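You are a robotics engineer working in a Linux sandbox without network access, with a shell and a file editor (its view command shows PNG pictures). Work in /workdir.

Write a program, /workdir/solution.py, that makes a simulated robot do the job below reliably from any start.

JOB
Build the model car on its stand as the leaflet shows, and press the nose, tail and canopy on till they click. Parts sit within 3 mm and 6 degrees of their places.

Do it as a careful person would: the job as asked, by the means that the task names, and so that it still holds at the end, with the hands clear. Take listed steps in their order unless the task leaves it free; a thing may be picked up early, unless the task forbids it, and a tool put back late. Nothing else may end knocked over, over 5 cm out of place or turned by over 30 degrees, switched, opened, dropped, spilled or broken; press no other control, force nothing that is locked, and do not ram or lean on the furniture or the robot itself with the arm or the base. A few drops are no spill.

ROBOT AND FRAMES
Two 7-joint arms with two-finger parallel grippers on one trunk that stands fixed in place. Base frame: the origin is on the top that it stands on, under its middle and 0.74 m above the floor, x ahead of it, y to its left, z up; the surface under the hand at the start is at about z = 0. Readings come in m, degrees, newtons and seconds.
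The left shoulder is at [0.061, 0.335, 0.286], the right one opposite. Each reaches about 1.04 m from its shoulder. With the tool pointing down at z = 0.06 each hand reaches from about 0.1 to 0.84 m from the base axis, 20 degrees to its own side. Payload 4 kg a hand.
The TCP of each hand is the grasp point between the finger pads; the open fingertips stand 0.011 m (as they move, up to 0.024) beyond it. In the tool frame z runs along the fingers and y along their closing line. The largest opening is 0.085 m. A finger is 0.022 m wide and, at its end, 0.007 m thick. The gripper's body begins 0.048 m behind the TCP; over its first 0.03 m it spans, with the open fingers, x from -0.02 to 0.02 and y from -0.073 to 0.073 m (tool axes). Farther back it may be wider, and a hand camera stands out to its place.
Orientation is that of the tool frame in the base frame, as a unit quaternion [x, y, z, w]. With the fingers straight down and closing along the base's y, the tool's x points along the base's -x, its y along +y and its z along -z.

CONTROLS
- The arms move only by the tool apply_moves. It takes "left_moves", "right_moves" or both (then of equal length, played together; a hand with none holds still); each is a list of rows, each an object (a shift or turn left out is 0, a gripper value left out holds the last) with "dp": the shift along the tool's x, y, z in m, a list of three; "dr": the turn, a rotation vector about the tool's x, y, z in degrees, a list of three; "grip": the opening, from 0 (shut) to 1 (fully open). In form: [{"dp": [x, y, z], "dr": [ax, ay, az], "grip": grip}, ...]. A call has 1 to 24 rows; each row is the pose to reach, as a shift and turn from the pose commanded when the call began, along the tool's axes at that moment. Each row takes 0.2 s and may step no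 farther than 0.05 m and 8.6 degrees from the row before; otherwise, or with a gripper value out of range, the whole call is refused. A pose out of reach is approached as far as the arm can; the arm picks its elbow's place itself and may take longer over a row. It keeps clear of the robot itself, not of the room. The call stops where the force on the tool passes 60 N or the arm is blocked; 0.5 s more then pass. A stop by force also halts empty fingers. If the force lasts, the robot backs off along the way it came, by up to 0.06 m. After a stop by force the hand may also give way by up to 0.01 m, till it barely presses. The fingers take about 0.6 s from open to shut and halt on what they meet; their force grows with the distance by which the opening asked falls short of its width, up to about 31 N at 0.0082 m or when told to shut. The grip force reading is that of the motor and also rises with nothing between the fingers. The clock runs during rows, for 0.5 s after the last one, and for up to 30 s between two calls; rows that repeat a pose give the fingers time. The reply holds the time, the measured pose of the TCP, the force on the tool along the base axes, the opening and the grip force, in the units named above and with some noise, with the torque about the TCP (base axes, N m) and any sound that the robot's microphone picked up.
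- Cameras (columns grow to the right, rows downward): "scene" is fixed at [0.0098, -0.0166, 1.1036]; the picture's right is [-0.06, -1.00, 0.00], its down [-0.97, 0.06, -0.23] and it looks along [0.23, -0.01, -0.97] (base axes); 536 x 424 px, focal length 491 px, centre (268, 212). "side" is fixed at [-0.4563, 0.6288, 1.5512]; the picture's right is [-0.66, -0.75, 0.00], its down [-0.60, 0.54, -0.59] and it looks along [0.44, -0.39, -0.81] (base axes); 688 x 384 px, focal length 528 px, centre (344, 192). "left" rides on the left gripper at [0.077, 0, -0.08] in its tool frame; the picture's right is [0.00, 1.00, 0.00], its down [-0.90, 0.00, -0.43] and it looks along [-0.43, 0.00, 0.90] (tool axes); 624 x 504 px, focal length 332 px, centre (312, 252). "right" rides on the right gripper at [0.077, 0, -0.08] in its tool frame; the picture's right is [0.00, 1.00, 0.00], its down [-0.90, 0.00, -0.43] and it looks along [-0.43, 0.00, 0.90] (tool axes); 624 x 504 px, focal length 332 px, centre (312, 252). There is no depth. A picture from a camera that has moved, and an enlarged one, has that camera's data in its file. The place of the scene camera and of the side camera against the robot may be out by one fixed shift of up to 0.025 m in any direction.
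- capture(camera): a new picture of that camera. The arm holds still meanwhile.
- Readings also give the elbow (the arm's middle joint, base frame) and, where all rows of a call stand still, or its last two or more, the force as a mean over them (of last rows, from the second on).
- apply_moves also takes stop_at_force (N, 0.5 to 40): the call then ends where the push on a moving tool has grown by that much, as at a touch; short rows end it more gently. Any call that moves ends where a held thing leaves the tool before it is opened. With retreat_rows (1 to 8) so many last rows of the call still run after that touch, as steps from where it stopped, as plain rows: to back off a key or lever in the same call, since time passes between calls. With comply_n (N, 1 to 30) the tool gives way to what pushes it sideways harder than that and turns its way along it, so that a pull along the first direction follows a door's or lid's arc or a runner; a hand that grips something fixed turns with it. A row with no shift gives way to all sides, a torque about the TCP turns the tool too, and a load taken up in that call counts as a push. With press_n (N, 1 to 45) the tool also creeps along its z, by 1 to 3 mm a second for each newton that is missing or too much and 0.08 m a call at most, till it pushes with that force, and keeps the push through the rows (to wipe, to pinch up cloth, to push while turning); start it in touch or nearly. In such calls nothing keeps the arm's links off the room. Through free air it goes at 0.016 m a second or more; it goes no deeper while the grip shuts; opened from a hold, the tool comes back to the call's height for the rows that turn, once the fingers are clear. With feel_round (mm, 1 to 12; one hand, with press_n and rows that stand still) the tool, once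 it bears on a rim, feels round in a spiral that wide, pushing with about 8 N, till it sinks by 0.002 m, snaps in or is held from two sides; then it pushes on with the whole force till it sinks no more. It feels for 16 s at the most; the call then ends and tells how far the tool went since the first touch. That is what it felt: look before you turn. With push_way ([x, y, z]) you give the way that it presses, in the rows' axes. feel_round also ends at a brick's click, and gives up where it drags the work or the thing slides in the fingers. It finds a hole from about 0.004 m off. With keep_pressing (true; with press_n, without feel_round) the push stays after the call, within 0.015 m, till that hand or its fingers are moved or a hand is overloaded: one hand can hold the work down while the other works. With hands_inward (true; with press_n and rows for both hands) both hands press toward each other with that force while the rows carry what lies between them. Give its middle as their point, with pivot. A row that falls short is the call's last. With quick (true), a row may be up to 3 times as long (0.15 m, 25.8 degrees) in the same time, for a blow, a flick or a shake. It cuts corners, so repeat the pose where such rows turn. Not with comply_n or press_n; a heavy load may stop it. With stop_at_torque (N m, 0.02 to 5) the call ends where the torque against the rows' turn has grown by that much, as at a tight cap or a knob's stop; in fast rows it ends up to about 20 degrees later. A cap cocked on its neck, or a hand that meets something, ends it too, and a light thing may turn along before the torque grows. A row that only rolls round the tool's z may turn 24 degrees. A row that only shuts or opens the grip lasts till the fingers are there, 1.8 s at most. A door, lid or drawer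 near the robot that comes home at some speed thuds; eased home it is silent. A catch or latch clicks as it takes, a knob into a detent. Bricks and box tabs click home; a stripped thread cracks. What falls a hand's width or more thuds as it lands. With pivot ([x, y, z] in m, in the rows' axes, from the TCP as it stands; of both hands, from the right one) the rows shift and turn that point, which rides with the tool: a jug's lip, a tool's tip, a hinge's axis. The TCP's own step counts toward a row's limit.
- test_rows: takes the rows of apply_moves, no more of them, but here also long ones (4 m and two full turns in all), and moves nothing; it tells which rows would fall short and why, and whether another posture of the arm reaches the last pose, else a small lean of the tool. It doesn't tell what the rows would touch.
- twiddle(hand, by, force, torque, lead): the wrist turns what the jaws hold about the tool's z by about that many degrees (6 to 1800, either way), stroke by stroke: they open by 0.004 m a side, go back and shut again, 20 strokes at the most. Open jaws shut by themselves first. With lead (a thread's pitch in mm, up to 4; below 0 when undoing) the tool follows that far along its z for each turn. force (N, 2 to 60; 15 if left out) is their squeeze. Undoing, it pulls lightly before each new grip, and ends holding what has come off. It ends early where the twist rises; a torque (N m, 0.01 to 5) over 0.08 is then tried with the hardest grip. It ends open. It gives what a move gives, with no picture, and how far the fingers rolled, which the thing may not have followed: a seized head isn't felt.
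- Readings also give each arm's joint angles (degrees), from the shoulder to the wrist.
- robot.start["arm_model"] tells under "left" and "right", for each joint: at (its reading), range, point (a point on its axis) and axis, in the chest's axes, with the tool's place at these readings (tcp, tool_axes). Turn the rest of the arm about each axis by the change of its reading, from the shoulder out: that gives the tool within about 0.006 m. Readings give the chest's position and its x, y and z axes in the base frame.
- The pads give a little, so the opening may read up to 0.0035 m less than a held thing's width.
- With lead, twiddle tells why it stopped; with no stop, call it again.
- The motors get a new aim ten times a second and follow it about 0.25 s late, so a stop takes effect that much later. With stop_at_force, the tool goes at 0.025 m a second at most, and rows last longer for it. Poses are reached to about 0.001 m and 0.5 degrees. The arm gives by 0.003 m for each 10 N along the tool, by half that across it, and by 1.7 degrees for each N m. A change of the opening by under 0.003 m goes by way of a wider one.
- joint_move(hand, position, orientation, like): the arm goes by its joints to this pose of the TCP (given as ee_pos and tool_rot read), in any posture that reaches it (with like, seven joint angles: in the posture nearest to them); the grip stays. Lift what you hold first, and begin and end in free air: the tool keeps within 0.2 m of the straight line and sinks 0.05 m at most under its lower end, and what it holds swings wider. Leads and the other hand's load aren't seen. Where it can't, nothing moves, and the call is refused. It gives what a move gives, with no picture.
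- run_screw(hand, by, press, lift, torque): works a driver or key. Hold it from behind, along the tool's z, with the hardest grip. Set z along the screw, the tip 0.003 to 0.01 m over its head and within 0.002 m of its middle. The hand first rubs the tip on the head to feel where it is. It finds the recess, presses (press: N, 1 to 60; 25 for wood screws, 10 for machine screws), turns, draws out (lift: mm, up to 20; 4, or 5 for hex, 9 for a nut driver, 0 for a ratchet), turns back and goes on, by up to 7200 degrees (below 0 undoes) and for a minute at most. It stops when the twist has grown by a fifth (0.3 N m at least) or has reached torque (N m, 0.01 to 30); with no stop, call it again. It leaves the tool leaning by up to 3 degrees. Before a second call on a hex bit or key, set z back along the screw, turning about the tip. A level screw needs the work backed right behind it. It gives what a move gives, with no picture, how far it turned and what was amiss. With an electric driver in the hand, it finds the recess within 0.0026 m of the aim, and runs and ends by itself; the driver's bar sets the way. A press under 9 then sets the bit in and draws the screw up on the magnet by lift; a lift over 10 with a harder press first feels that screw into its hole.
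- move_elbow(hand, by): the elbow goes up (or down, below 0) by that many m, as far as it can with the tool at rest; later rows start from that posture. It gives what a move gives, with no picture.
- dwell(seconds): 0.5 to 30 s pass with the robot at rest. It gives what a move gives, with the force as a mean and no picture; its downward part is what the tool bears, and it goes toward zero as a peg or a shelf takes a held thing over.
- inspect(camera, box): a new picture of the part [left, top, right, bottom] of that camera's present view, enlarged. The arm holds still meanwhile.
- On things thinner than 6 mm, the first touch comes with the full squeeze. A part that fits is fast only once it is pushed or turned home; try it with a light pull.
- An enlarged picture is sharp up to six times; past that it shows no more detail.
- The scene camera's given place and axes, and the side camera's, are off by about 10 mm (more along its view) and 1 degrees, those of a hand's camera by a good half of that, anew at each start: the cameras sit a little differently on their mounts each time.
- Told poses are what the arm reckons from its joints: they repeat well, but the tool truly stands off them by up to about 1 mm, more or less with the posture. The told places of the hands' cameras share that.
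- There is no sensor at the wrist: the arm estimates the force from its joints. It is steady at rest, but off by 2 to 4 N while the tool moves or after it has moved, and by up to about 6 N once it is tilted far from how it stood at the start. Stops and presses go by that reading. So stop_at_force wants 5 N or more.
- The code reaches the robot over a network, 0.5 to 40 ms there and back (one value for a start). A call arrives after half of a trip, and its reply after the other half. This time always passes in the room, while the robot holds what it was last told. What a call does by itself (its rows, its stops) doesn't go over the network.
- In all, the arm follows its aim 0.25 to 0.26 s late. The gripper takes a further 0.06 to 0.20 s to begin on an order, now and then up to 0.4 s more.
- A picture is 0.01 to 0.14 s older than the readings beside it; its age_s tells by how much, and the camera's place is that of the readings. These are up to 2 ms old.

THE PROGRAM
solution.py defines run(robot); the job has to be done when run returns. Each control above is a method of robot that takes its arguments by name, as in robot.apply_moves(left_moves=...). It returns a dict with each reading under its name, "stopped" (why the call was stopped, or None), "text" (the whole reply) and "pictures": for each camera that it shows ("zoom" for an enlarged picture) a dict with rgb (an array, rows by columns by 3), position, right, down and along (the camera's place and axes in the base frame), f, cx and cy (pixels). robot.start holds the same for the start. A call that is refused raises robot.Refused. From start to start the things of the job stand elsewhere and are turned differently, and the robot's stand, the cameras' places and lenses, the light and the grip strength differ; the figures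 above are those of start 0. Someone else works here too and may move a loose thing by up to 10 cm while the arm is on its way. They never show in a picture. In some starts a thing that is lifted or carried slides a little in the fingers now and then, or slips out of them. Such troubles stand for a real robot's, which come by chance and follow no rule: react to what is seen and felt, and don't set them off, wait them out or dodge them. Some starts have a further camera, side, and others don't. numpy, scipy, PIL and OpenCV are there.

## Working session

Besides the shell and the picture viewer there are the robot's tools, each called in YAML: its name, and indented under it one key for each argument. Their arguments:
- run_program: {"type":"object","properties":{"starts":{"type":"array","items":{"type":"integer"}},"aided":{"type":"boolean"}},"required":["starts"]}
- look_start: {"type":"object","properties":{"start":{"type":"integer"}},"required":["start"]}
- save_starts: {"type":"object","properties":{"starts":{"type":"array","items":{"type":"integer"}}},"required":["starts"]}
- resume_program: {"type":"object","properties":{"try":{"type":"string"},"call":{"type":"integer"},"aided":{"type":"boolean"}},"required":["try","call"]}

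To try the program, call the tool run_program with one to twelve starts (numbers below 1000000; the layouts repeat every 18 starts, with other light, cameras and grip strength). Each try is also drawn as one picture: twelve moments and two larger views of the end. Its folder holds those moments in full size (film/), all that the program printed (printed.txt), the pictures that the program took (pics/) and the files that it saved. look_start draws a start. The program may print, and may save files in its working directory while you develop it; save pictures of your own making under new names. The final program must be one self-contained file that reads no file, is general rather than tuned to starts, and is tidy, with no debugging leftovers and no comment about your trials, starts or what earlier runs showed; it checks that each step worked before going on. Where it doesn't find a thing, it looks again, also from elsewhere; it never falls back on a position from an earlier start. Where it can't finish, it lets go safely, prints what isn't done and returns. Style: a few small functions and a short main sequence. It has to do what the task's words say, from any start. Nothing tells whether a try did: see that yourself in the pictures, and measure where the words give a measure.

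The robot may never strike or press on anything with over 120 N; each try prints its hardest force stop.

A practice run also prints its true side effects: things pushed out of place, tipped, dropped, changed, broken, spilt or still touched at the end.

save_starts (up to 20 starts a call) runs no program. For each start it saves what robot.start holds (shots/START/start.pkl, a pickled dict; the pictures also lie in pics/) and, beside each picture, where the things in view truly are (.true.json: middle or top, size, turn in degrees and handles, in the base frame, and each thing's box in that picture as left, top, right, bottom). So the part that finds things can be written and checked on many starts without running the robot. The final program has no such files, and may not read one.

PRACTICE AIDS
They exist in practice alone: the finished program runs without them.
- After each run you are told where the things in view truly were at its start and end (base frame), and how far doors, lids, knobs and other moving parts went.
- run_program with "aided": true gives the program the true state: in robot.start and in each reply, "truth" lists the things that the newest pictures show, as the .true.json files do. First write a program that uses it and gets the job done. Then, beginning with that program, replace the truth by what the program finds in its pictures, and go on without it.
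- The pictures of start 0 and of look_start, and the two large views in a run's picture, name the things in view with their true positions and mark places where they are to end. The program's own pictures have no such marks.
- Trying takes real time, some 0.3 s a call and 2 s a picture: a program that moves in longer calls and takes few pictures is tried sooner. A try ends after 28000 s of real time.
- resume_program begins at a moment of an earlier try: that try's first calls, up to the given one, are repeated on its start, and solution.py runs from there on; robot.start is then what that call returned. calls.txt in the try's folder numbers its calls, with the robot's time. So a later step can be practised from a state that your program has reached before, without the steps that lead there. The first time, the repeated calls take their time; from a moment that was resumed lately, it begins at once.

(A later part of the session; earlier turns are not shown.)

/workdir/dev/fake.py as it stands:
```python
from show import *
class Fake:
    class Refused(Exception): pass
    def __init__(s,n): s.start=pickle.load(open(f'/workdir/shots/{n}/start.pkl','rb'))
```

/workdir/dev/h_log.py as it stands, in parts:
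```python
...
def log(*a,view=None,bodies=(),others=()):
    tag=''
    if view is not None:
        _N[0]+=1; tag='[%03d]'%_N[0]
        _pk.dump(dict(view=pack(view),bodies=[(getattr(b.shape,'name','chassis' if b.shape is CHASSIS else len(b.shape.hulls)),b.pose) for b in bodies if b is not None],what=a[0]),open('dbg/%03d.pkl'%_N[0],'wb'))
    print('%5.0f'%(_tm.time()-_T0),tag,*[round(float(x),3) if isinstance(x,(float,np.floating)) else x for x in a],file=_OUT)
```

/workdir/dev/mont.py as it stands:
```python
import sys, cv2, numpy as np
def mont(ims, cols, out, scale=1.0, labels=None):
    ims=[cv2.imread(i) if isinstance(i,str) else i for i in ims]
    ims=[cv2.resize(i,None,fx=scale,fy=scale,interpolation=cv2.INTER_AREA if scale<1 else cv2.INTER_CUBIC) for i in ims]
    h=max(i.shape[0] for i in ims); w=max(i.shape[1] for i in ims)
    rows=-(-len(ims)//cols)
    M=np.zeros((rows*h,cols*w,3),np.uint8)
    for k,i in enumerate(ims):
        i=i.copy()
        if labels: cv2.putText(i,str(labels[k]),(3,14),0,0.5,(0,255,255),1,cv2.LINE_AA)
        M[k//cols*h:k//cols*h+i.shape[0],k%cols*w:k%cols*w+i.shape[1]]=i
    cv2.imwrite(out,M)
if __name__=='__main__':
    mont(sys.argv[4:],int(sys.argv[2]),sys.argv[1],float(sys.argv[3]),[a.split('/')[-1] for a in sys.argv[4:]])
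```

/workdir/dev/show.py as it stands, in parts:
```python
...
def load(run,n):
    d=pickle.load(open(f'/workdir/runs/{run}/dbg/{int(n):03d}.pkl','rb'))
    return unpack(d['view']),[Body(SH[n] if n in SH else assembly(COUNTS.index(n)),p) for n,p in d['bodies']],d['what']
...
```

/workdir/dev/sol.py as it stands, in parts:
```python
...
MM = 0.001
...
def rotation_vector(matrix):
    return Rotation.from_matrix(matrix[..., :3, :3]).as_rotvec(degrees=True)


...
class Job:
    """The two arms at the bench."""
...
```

run_program:
  starts: [0,4]

```text
start 0: the program ran to its end; ended at 971 s after 604 calls; force stops 0; side effects: none; picture: runs/010_start0/film.png
truly, at the start (base frame, m): wheel set middle [0.213, 0.174, 0.024], turned 70.0 degrees; model seat middle [0.414, -0.031, 0.027], turned -96.0 degrees; side panel middle [0.457, -0.156, 0.03], turned -144.0 degrees; wheel set middle [0.319, 0.339, 0.018], turned 87.0 degrees; model seat middle [0.167, -0.194, 0.009], turned 66.0 degrees; side panel middle [0.148, -0.065, 0.018], turned -115.0 degrees; battery block middle [0.456, 0.071, 0.017], turned 100.0 degrees; cabin floor middle [0.381, 0.094, 0.02], turned -87.0 degrees; dashboard middle [0.143, 0.008, 0.01], turned 99.0 degrees; rear wing middle [0.383, -0.425, 0.021], turned 111.0 degrees; car nose middle [0.208, -0.319, 0.03], turned 84.0 degrees; car tail middle [0.434, -0.526, 0.027], turned 94.0 degrees; canopy middle [0.207, -0.424, 0.027], turned -101.0 degrees; car leaflet middle [0.624, -0.053, 0.133], turned -92.0 degrees; orange t-shirt middle [0.615, -0.452, 0.044], its own corners (two of the hem, then the upper outer ends) [[0.521, -0.46, 0.003], [0.626, -0.433, 0.002], [0.534, -0.581, 0.012], [0.546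, -0.392, 0.001]], the middle of its top edge [0.725, -0.484, 0.004], 12% lying open; green t-shirt middle [0.626, 0.279, 0.046], its own corners (two of the hem, then the upper outer ends) [[0.725, 0.237, 0.002], [0.693, 0.255, 0.002], [0.723, 0.319, 0.031], [0.722, 0.305, 0.004]], the middle of its top edge [0.568, 0.301, 0.079], 13% lying open
truly, at the end (base frame, m): wheel set middle [0.306, -0.168, 0.046], turned -90.0 degrees; model seat middle [0.317, -0.082, 0.073], turned -90.0 degrees; side panel middle [0.343, -0.095, 0.058], turned 90.0 degrees; wheel set middle [0.304, -0.023, 0.046], turned 90.0 degrees; model seat middle [0.294, -0.082, 0.073], turned -90.0 degrees; side panel middle [0.422, 0.087, 0.029], turned 60.0 degrees; battery block middle [0.305, -0.095, 0.045], turned 90.0 degrees; cabin floor middle [0.306, -0.096, 0.058], turned -90.0 degrees; dashboard middle [0.306, -0.125, 0.068], turned -90.0 degrees; rear wing middle [0.383, -0.425, 0.021], turned 111.0 degrees; car nose middle [0.208, -0.319, 0.03], turned 84.0 degrees; car tail middle [0.434, -0.526, 0.027], turned 94.0 degrees; canopy middle [0.207, -0.424, 0.027], turned -101.0 degrees; green t-shirt middle [0.626, 0.279, 0.046], its own corners (two of the hem, then the upper outer ends) [[0.725, 0.237, 0.002], [0.693, 0.255, 0.002], [0.723, 0.319, 0.031], [0.722, 0.305, 0.004]], the middle of its top edge [0.568, 0.301, 0.079], 13% lying open; orange t-shirt middle [0.615, -0.452, 0.044], its own corners (two of the hem, then the upper outer ends) [[0.521, -0.46, 0.003], [0.626, -0.433, 0.002], [0.534, -0.581, 0.012], [0.546, -0.392, 0.001]], the middle of its top edge [0.725, -0.484, 0.004], 12% lying open
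Stopped: the side panel does not go into its place. Not mounted: side panel, nose, tail, canopy, rear wing.

start 4: the program ran to its end; ended at 559 s after 334 calls; force stops 0; side effects: none; picture: runs/010_start4/film.png
truly, at the start (base frame, m): wheel set middle [0.419, 0.253, 0.018], turned -38.0 degrees; model seat middle [0.4, 0.006, 0.027], turned 109.0 degrees; side panel middle [0.322, -0.01, 0.03], turned -19.0 degrees; wheel set middle [0.205, -0.098, 0.03], turned -177.0 degrees; model seat middle [0.32, 0.119, 0.027], turned 146.0 degrees; side panel middle [0.162, -0.406, 0.024], turned 45.0 degrees; battery block middle [0.116, -0.098, 0.005], turned -49.0 degrees; cabin floor middle [0.26, 0.214, 0.018], turned 109.0 degrees; dashboard middle [0.341, 0.2, 0.022], turned 171.0 degrees; rear wing middle [0.444, -0.252, 0.021], turned 103.0 degrees; car nose middle [0.443, -0.578, 0.03], turned -174.0 degrees; car tail middle [0.389, -0.454, 0.033], turned -90.0 degrees; canopy middle [0.28, -0.403, 0.027], turned -120.0 degrees; orange t-shirt middle [0.615, -0.552, 0.044], its own corners (two of the hem, then the upper outer ends) [[0.521, -0.56, 0.003], [0.625, -0.533, 0.002], [0.534, -0.681, 0.012], [0.546, -0.493, 0.001]], the middle of its top edge [0.725, -0.584, 0.004], 12% lying open; car leaflet middle [0.629, -0.202, 0.133], turned -91.0 degrees; chassis stand middle [0.305, -0.195, 0.04], turned -90.0 degrees
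truly, at the end (base frame, m): wheel set middle [0.305, -0.123, 0.046], turned -90.0 degrees; model seat middle [0.317, -0.181, 0.073], turned -90.0 degrees; side panel middle [0.343, -0.195, 0.058], turned 90.0 degrees; wheel set middle [0.305, -0.267, 0.046], turned -90.0 degrees; model seat middle [0.293, -0.181, 0.073], turned -90.0 degrees; side panel middle [0.333, 0.046, 0.02], turned -29.0 degrees; battery block middle [0.305, -0.195, 0.045], turned -90.0 degrees; cabin floor middle [0.305, -0.195, 0.058], turned -90.0 degrees; dashboard middle [0.305, -0.225, 0.068], turned -90.0 degrees; rear wing middle [0.444, -0.252, 0.021], turned 103.0 degrees; car nose middle [0.443, -0.578, 0.03], turned -174.0 degrees; car tail middle [0.389, -0.454, 0.033], turned -90.0 degrees; canopy middle [0.28, -0.403, 0.027], turned -120.0 degrees; chassis stand middle [0.305, -0.195, 0.04], turned -90.0 degrees; coupe board middle [0.345, -0.195, 0.008], turned -90.0 degrees; green t-shirt middle [0.627, 0.179, 0.046], its own corners (two of the hem, then the upper outer ends) [[0.725, 0.136, 0.002], [0.693, 0.155, 0.002], [0.724, 0.219, 0.031], [0.723, 0.205, 0.004]], the middle of its top edge [0.568, 0.2, 0.079], 13% lying open
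Stopped: out of reach. Not mounted: side panel, nose, tail, canopy, rear wing.
```

```bash
cd /workdir && cat > dev/brief.sh <<'EOF'
#!/bin/bash
# brief.sh RUN [pattern]
grep -E "${2:-PLAN|SETBACK|SET DOWN|mounted|lowered|stopped|short|swing|press|calibrated}" /workdir/runs/$1/log.txt | sed -E 's/ +/ /g; s/(\.[0-9]{2})[0-9]/\1/g; s/\[ /[/g' | cut -c1-${W:-130}
EOF
chmod +x dev/brief.sh; dev/brief.sh 010_start0 | head -64
```

```text
 21 calibrated right [3.39 -2.21 16.44] [-0.07 -0.01 -0.16] [-0.00 -0.00 0.09] 0.10
 106 calibrated left [0.78 -0.27 -5.94] [-0.30 -0.47 -0.09] [0.00 0.00 -0.14] 0.09
 121 PLAN wheel set right 1.81 0.01 [0. 0. -1.] 0 85.7
 142 lowered 6.5 [0.23 0.14 6.70] [1.1 0.7 -1.9]
 146 [041] mounted wheel set 0.83 [-0.17 0.54 0.18] [0.01 0. -0.30]
 147 PLAN wheel set left 3.5 0.01 [0. 0.25 -0.96] 0 124.0
 167 lowered 8.0 [-0.32 -0.3 7.95] [0.2 -0.5 -1.5]
 174 [049] mounted wheel set 0.92 [-0.15 -0.58 0.14] [-0.20 -0. 0.56]
 175 PLAN battery block left 2.01 0.03 [0.00 0. -1. ] 0 195.5
 195 lowered 0.5 [-0.09 0.09 0.31] [0.2 -1.6 -1.6]
 199 [057] mounted battery block 0.79 [0.48 0.28 1.64 ] [1.07 -0.77 -0.44]
 200 PLAN cabin floor left 1.11 0.05 [0.00 0. -1. ] 0 226.1
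 218 lowered 0.0 [-0.02 -0.29 0.41] [-0.7 -0.8 0.7]
 221 [065] mounted cabin floor 0.91 [-0.11 -0.07 0.08] [-0.09 -0.08 0.25]
 222 PLAN seat right 0.46 0.00 [0.30 0. -0.95] 0 167.5
 242 stopped right stopped in row 6 (right hand): the force on the tool changed by as much as was asked; the commanded pose now li
 242 lowered 0.0 [-0.00 0.06 3.94] [1.5 0.3 -1.9]
 246 [073] mounted seat 0.89 [0.86 0.06 0.69] [0.04 -0.04 -0.09]
 246 PLAN seat left 9.69 0.00 [0.15 0.86 -0.47] 0 260.5
 260 SET DOWN [0.42 -0.00 0.02] [0. 0. 1.]
 269 PLAN seat right 0.46 0.00 [0.30 0. -0.95] 0 298.9
 289 lowered 0.0 [-0.15 -0.16 0.62] [0.3 0.9 -1. ]
 294 [084] mounted seat 0.91 [0.02 -0.14 0.68] [0.11 -0.03 -0.34]
 295 PLAN dashboard right 0.64 0.04 [0.00 0. -1. ] 0 363.8
 319 lowered 0.0 [0.23 -0.29 0.66 ] [1.2 0.5 2. ]
 323 [092] mounted dashboard 0.81 [2.64 -0.22 5.46] [2.05 -3.53 -1.02]
 330 press 8 [0.04 -0.30 -0.54] [1.3 -1.1 8.1] []
 334 [094] mounted dashboard 0.80 [0.00 0.34 0.52 ] [-0.02 -0.01 0.06 ]
 336 PLAN side panel right 0.71 0.01 [0.00 0. -1. ] 0 412.5
 355 lowered 6.5 [0.03 0.01 6.72] [1.5 -0.9 0.3]
 358 [102] mounted side panel 0.97 [-0.15 0.12 0.67] [0.34 -0.14 -0.03]
 360 PLAN side panel left 17.52 0.01 [0.49 0. 0.86] 1 333.1
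 366 SETBACK the side panel lies otherwise
 368 PLAN side panel left 0.71 0.01 [0.00 0. -1. ] 0 458.9
 389 stopped left stopped in row 6 (left hand): the force on the tool changed by as much as was asked; the commanded pose now lies
 389 lowered 0.0 [-0.26 -0.37 10.54] [0. -0.6 -0.2]
 398 lowered 6.0 [0.31 -0.01 10.62] [-1.6 1.4 6.2]
 409 stopped left stopped in row 5 (left hand): the force on the tool changed by as much as was asked; the commanded pose now lies
 409 lowered 6.0 [-0.22 -0.28 10.31] [-1.1 -0.4 0.8]
 421 stopped left stopped in row 4 (left hand): the force on the tool changed by as much as was asked; the commanded pose now lies
 421 lowered 6.0 [0.04 0.03 10.37] [-0.7 -0.3 -0.5]
 432 stopped left stopped in row 5 (left hand): the force on the tool changed by as much as was asked; the commanded pose now lies
 432 lowered 6.0 [-0.30 -0.1 10.31] [-0.6 -1.1 0.4]
 442 stopped left stopped in row 4 (left hand): the force on the tool changed by as much as was asked; the commanded pose now lies
 442 lowered 6.0 [0.01 0.08 10.69] [-0.9 -1.2 0. ]
 444 SETBACK the side panel does not go into its place
 446 SET DOWN [0.36 0.14 0.03 ] [0. 0. 1.]
 454 PLAN side panel right 0.71 0.01 [0.00 0. -1. ] 0 450.6
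 476 stopped right stopped in row 4 (right hand): the force on the tool changed by as much as was asked; the commanded pose now li
 476 lowered 6.5 [-0.89 0.30 10.13] [-0.3 0.8 -1.3]
 488 stopped right stopped in row 4 (right hand): the force on the tool changed by as much as was asked; the commanded pose now li
 488 lowered 6.5 [0.23 0.30 10.41] [0.7 -1. -1.7]
 501 stopped right stopped in row 4 (right hand): the force on the tool changed by as much as was asked; the commanded pose now li
 501 lowered 6.5 [-0.60 0.01 9.95] [0.1 0. -0.5]
 513 stopped right stopped in row 4 (right hand): the force on the tool changed by as much as was asked; the commanded pose now li
 513 lowered 6.0 [-0.6 0.44 10.12] [-0.4 -1.2 -1.5]
 524 stopped right stopped in row 4 (right hand): the force on the tool changed by as much as was asked; the commanded pose now li
 524 lowered 6.0 [0.22 0.04 9.87] [1.3 0.2 -0.9]
 536 stopped right stopped in row 5 (right hand): the force on the tool changed by as much as was asked; the commanded pose now li
 536 lowered 6.0 [-0.79 0.32 10.33] [1.6 0.1 0. ]
 538 SETBACK the side panel does not go into its place
 539 SET DOWN [0.39 0.11 0.03 ] [0. 0. 1.]
 549 PLAN side panel right 0.71 0.01 [0.00 0. -1. ] 0 669.8
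 557 stopped right stopped in row 7 (right hand): the held thing left the tool; the commanded pose is now the measured one [2.1 0.
```

```bash
cd /workdir && W=200 dev/brief.sh 010_start4 "PLAN|SETBACK|SET DOWN|stopped|short|swing" | head -32
```

```text
 99 PLAN wheel set right 3.5 0.01 [0. 0.25 -0.96] 0 64.6
 109 SET DOWN [0.42 0.10 0.02] [0. 0. 1.]
 113 stopped right stopped in row 22 (right hand): the held thing left the tool; the commanded pose is now the measured one [1.5 -0.7 -1. ] [0.38 0.08 0.16]
 113 SETBACK the wheel set slipped out of the fingers
 121 PLAN wheel set right 3.31 0.01 [0. -0.25 -0.96] 0 134.3
 148 PLAN wheel set left 1.81 0.01 [0. 0. -1.] 0 141.6
 174 PLAN battery block left 2.01 0.03 [0.00 0. -1. ] 0 210.6
 197 PLAN cabin floor right 2.33 0.05 [0.26 0. -0.96] 0 181.5
 226 PLAN seat right 0.46 0.00 [0.30 0. -0.95] 0 282.2
 247 stopped right stopped in row 6 (right hand): the force on the tool changed by as much as was asked; the commanded pose now lies on the row's line, as far along as t [-0.5 -0.5 -1.5] [0.31 -0.16 0
 261 PLAN seat right 0.46 0.00 [0.30 0. -0.95] 0 328.1
 288 PLAN dashboard right 0.64 0.04 [0.00 0. -1. ] 0 361.4
 314 stopped right stopped in row 6 (right hand): the force on the tool changed by as much as was asked; the commanded pose now lies on the row's line, as far along as t [0.1 0.6 0.6] [0.30 -0.22 0.09
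 332 PLAN side panel right 0.71 0.01 [0.00 0. -1. ] 0 408.5
 357 PLAN side panel right 6.98 0.01 [-0.70 0. -0.70] 0 442.0
 368 stopped right stopped in row 7 (right hand): the held thing left the tool; the commanded pose is now the measured one [1.4 0.2 -0.4] [0.14 -0.42 0.09]
 368 SETBACK the side panel slipped out of the fingers
 380 PLAN side panel right 22.32 0.03 [-0.70 -0.70 0. ] 1 468.1
 400 SETBACK something is in the way of the side panel
 404 SET DOWN [0.33 0.04 0.02 ] [0. 1. 0.]
 416 stopped right out of reach [0.9 1.4 -0.8] [0.24 0.09 0.06]
 416 short right [0. 0. 0.] [87.4 59.3 -9.4 84.2 50.1 81.8 27. ] [0.9 1.4 -0.8] time_s: 527.1 | left_ee_pos: [0.342, 0.339, 0.249] | left_tool_rot: [1.0, 0.0, 0.00, 0.0] | left_force: [-0.7, -1.9, 0.4
 416 SETBACK out of reach
 417 stopped right out of reach [0.4 1.6 -0.9] [0.24 0.09 0.06]
 417 short right [0. 0. 0.] [87.4 59.4 -9.4 84.2 50.1 81.8 27. ] [0.4 1.6 -0.9] time_s: 527.8 | left_ee_pos: [0.342, 0.339, 0.249] | left_tool_rot: [1.0, 0.0, 0.00, 0.0] | left_force: [-0.7, -2.0, 0.5
 417 PLAN side panel left 11.88 0.03 [0.25 -0.96 0. ] 1 509.4
 419 stopped right out of reach [0.2 1.1 -0.8] [0.24 0.09 0.08]
 419 short right [0. 0. 0.] [99.5 57. 11.7 84.8 36. 73.9 38.5] [0.2 1.1 -0.8] time_s: 530.2 | left_ee_pos: [0.342, 0.339, 0.249] | left_tool_rot: [1.0, 0.0, 0.00, 0.0] | left_force: [-0.6, -1.9, 0.1] 
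 419 SETBACK out of reach
 419 stopped right out of reach [0.8 1.6 -0.3] [0.24 0.09 0.08]
 419 short right [0. 0. 0.] [99.5 57. 11.6 84.8 36. 73.9 38.5] [0.8 1.6 -0.3] time_s: 531.0 | left_ee_pos: [0.342, 0.339, 0.249] | left_tool_rot: [1.0, 0.0, 0.00, 0.0] | left_force: [-0.6, -2.1, 0.2] 
 420 PLAN side panel left 11.88 0.03 [0.25 -0.96 0. ] 1 509.4
```

```bash
cd /workdir && dev/brief.sh 010_start0 "\[(08[5-9]|09[0-4]|10[3-8])\]|found side"; python3 dev/show.py 010_start0 3 0.75 92 92r 89 103 104 107
```

```text
 31 [008] found side panel 0.88 [0.45 -0.15 0.02] [0. 0.01 1. ]
 51 [010] found side panel 0.89 [0.14 -0.06 0.01] [0. -0. -1.]
 298 [085] before pick 0.80 [1.40 0.44 -0. ] [-0. 0. 0.14]
 303 [086] held 0.83 [-0.37 -0.66 0.05] [0.22 0.08 0.37]
 310 [087] held 0.79 [0.13 1.87 -0.09] [-0.55 -0.27 -0.17]
 311 [088] car 0.54 [-0.48 0.08 -0.23] [-0. 0. 0.07]
 315 [089] held 0.82 [0.11 0.05 -0.20] [0.20 0.11 0.11]
 316 [090] car 0.49 [0.19 0.01 -0.22] [0. 0. -0.11]
 322 [091] car 0.58 [-0.08 -0.15 -0.03] [0. 0. 0.15]
 323 [092] mounted dashboard 0.81 [2.64 -0.22 5.46] [2.05 -3.53 -1.02]
 333 [093] car 0.52 [0.15 0.14 0.12] [0. 0. -0.04]
 334 [094] mounted dashboard 0.80 [0.00 0.34 0.52 ] [-0.02 -0.01 0.06 ]
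 366 [103] before pick 0.92 [0.11 -0.65 0. ] [0.00 180. -0. ]
 372 [104] before pick 0.92 [0.61 0.25 0. ] [0. 0. -0.01]
 377 [105] held 0.90 [-0.12 -0.09 -0.28 ] [0.25 -0.05 0.03]
 381 [106] held 0.95 [-1.15 1.18 0.11] [-0.05 0.10 -0.17]
 382 [107] car 0.56 [0.17 -0.11 -0.32] [-0. -0. 0.09]
 386 [108] held 0.94 [0.28 -0.12 -0.34] [-0.20 0.07 -0.01]
 566 [160] found side panel 0.67 [0.39 0.11 0.03] [0.05 0.03 0.99]
 592 [166] found side panel 0.66 [0.33 0.15 0.01] [-0.02 -0.98 0.16]
```

View /workdir/v/a.png

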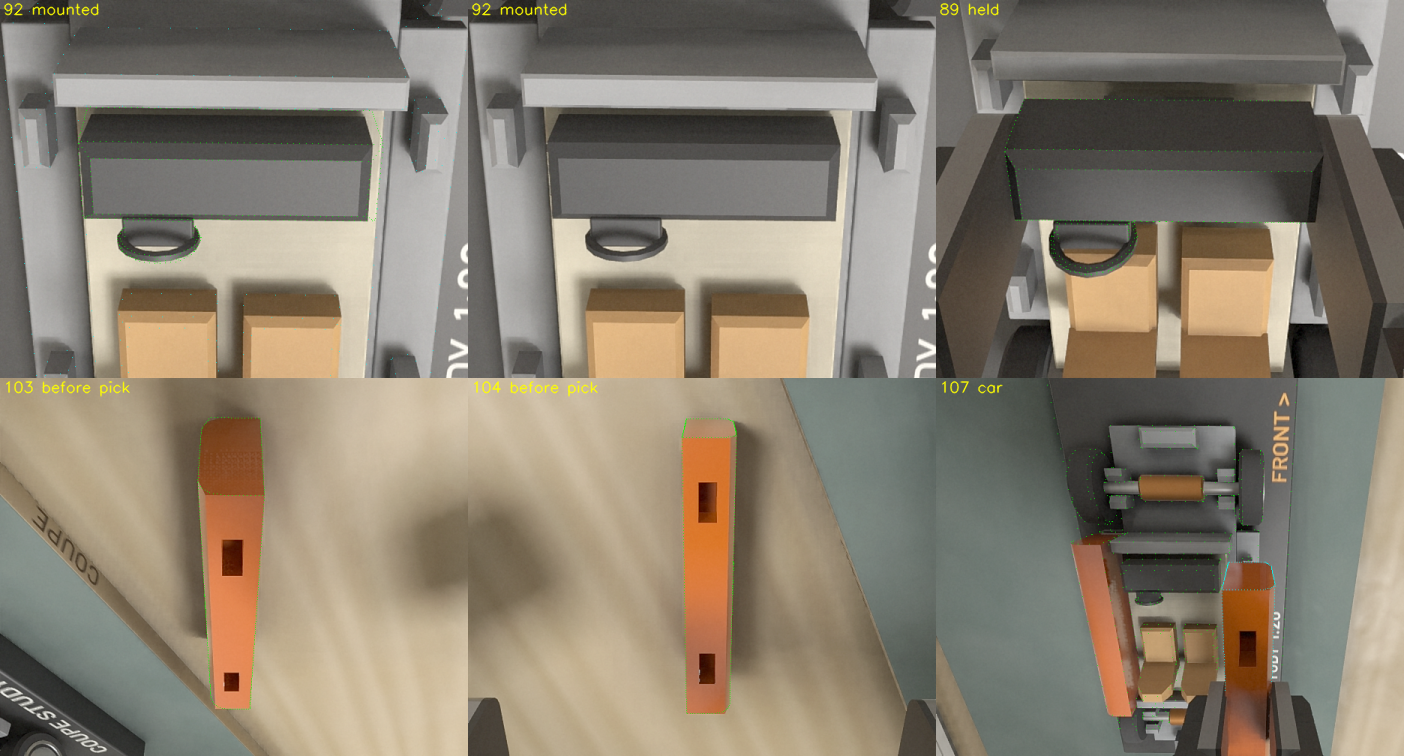

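```bash
cd /workdir && cat > /tmp/c.py <<'EOF'
import sys; sys.path.insert(0,'/workdir/dev')
from show import *
for n in (85,86,87,88,89,90):
    v,b,w=load('010_start0',n); c=inv(v.blockers[0].pose)@v.told; print(n,w,c[:3,3]/MM,rotation_vector(c),(inv(v.told)@b[0].pose)[:3,3]/MM)
EOF
python3 /tmp/c.py; grep -A22 "PLAN side panel right 22" runs/010_start4/log.txt | sed -E 's/ +/ /g' | cut -c1-150 | head -14; ls runs/010_start4/film
```

```text
85 before pick [ 76.99   -0.348 -80.119] [-19.839 -20.028  88.246] [  1.731  -7.953 190.346]
86 held [ 76.91   -0.463 -79.966] [-19.853 -20.103  88.302] [  0.045  22.301 126.75 ]
87 held [ 76.811   0.538 -79.892] [-20.115 -19.779  88.384] [  0.303  22.299 126.509]
88 car [ 76.811   0.538 -80.092] [-20.113 -19.795  88.388] [ -1.315   5.544 235.727]
89 held [ 76.861   0.846 -80.068] [-20.009 -19.87   88.375] [  0.267  22.255 126.437]
90 car [ 76.962   0.647 -80.066] [-20.021 -19.872  88.395] [  0.538  24.096 203.197]
 380 PLAN side panel right 22.329 0.035 [-0.707 -0.707 0. ] 1 468.1
 387 [113] before pick 0.874 [0.813 0.646 0. ] [-0. 0.092 -0. ]
 390 gripped 0.035 0.035 27.0 [ 1.3 -1.7 0.5] [ 0.54 0.171 -0.317]
 392 [114] held 0.978 [ 3.075 -1.369 2.824] [0.648 4.573 0.553]
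 397 [115] held 1.0 [2.286 1.021 1.511] [-0.526 3.874 -0.526]
 400 SETBACK something is in the way of the side panel
 404 SET DOWN [0.335 0.045 0.02 ] [0. 1. 0.]
 412 [116] held 0.949 [-0.307 -0.525 1.929] [0.288 0.195 0.303]
 416 stopped right out of reach [ 0.9 1.4 -0.8] [0.248 0.095 0.068]
 416 short right [0. 0. 0.] [87.4 59.3 -9.4 84.2 50.1 81.8 27. ] [ 0.9 1.4 -0.8] time_s: 527.1 | left_ee_pos: [0.3492, 0.3339, 0.2499] | left_tool_rot
 416 SETBACK out of reach
 417 stopped right out of reach [ 0.4 1.6 -0.9] [0.248 0.094 0.068]
 417 short right [0. 0. 0.] [87.4 59.4 -9.4 84.2 50.1 81.8 27. ] [ 0.4 1.6 -0.9] time_s: 527.8 | left_ee_pos: [0.3492, 0.3339, 0.2499] | left_tool_rot
 417 PLAN side panel left 11.888 0.035 [ 0.259 -0.966 0. ] 1 509.4
00_0s.png
01_28s.png
02_60s.png
03_92s.png
04_120s.png
05_150s.png
06_193s.png
07_239s.png
08_296s.png
09_373s.png
10_463s.png
11_559s.png
```

```bash
cd /workdir && cat > /tmp/c.py <<'EOF'
import sys; sys.path.insert(0,'/workdir/dev')
from fake import *
job=Job(Fake(0)); R=job.arms[1]; print(R.camera[:3,3]/MM,rotation_vector(R.camera)); p=job.arms[1].robot.start['pictures']['right']; print({k:p[k] for k in p if k!='rgb'})
for n in (1,2,3,4,5,6,7,34,35,36,37,38,39,40,41,85,86,87,88,89,90,91,92,93,94):
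    v,b,w=load('010_start0',n); t=v.blockers[0].pose; d=v.told@inv(R.camera)
    print(n,w,'pos',t[:3,3].round(2),'head',round(np.degrees(np.arctan2(t[1,0],t[0,0]))),(d-t)[:3,3].round(5)/MM,rotation_vector(d@inv(t)).round(2))
EOF
python3 /tmp/c.py
```

```text
[ 77.7   0.2 -80.2] [-19.94  -19.972  88.286]
{'position': array([ 0.396, -0.267,  0.385]), 'right': array([-0.002,  1.   , -0.001]), 'down': array([0.903, 0.002, 0.43 ]), 'along': array([ 0.43 ,  0.   , -0.903]), 'f': 332.5, 'cx': 312.0, 'cy': 252.0, 'age_s': 0.028}
1 find car pos [ 0.31 -0.12  0.25] head 0 [-1.73 -0.09  0.33] [-0.04  0.18  0.03]
2 chassis pos [ 0.31 -0.16  0.16] head 0 [-1.68  0.38 -0.12] [-0.05  0.1   0.04]
3 chassis pos [ 0.31 -0.02  0.16] head 0 [-1.73  0.22 -0.07] [-0.06  0.09 -0.1 ]
4 chassis pos [ 0.31 -0.09  0.16] head -45 [-1.33  0.57 -0.2 ] [-0.    0.15 -0.07]
5 chassis pos [ 0.36 -0.11  0.16] head 70 [-1.02 -0.71  0.04] [-0.07  0.02 -0.05]
6 chassis pos [ 0.31 -0.09  0.16] head 130 [-0.62 -0.71  0.32] [ 0.02  0.04 -0.05]
7 survey pos [ 0.32 -0.23  0.36] head 0 [-1.44  0.28 -0.08] [-0.11  0.13 -0.01]
34 before pick pos [0.2  0.17 0.11] head -20 [-1.5   0.46  0.06] [-0.01  0.04 -0.06]
35 held pos [0.21 0.17 0.09] head -20 [-1.46  0.13 -0.17] [-0.    0.14 -0.04]
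36 held pos [ 0.3  -0.17  0.14] head -180 [-0.21  0.03 -0.18] [ 0.05  0.09 -0.04]
37 car pos [ 0.3  -0.17  0.14] head -180 [-0.1  -0.01 -0.07] [ 0.04  0.08 -0.06]
38 held pos [ 0.31 -0.17  0.08] head -180 [ 0.03 -0.22 -0.18] [ 0.03  0.03 -0.02]
39 car pos [ 0.31 -0.17  0.08] head -180 [ 0.13 -0.24 -0.07] [ 0.05  0.02 -0.04]
40 car pos [ 0.31 -0.17  0.14] head -179 [ 0.17  0.   -0.13] [ 0.05  0.11 -0.03]
41 mounted pos [ 0.31 -0.17  0.14] head -179 [ 0.17  0.   -0.13] [ 0.05  0.11 -0.03]
85 before pick pos [0.14 0.01 0.1 ] head 99 [-0.56 -0.77 -0.12] [0.01 0.11 0.02]
86 held pos [0.14 0.01 0.08] head 98 [-0.78 -0.95 -0.2 ] [-0.05  0.12 -0.05]
87 held pos [ 0.3  -0.12  0.13] head -90 [-0.64  0.86 -0.34] [-0.02  0.25 -0.04]
88 car pos [ 0.3  -0.12  0.13] head -90 [-0.61  0.87 -0.12] [-0.01  0.24 -0.05]
89 held pos [ 0.31 -0.13  0.09] head -90 [-0.74  0.8  -0.18] [-0.03  0.12 -0.06]
90 car pos [ 0.31 -0.13  0.09] head -90 [-0.53  0.71 -0.17] [-0.02  0.13 -0.08]
91 car pos [ 0.31 -0.12  0.15] head -90 [-0.77  0.64  0.26] [0.   0.14 0.01]
92 mounted pos [ 0.31 -0.12  0.15] head -90 [-0.77  0.64  0.26] [0.   0.14 0.01]
93 car pos [ 0.3  -0.13  0.17] head 0 [-1.49  0.29  0.38] [-0.06  0.12  0.01]
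94 mounted pos [ 0.3  -0.13  0.17] head 0 [-1.49  0.28  0.38] [-0.06  0.12  0.02]
```

```bash
cd /workdir && cat > /tmp/c.py <<'EOF'
import sys; sys.path.insert(0,'/workdir/dev')
from fake import *
for s in (0,1,2,3,4,5,6,7):
    job=Job(Fake(s)); print(s,*[(a.camera[:3,3]/MM).round(1) for a in job.arms],rotation_vector(job.arms[0].camera).round(1))
EOF
python3 /tmp/c.py; python3 dev/show.py 010_start4 3 0.7 113 114 115
```

```text
0 [ 77.4   0.8 -79.6] [ 77.7   0.2 -80.2] [-19.9 -19.9  88.4]
1 [ 77.4  -0.8 -79.9] [ 76.6  -0.2 -80.1] [-20.  -20.   88.4]
2 [ 76.5   0.7 -79.7] [ 77.7   0.7 -79.9] [-20.  -20.   88.4]
3 [ 76.7  -1.2 -79.7] [ 76.3  -0.2 -80.2] [-20.  -19.9  88.3]
4 [ 75.6  -0.8 -76.4] [ 76.6  -0.3 -80. ] [-19.9 -20.   88.3]
5 [ 74.9   0.8 -77.6] [ 77.4   0.8 -80. ] [-20.  -20.   88.4]
6 [ 76.6   1.2 -79.6] [ 77.5   0.3 -80. ] [-19.9 -20.   88.4]
7 [ 77.4   1.2 -80. ] [ 77.7  -0.3 -79.8] [-20.  -20.   88.4]
```

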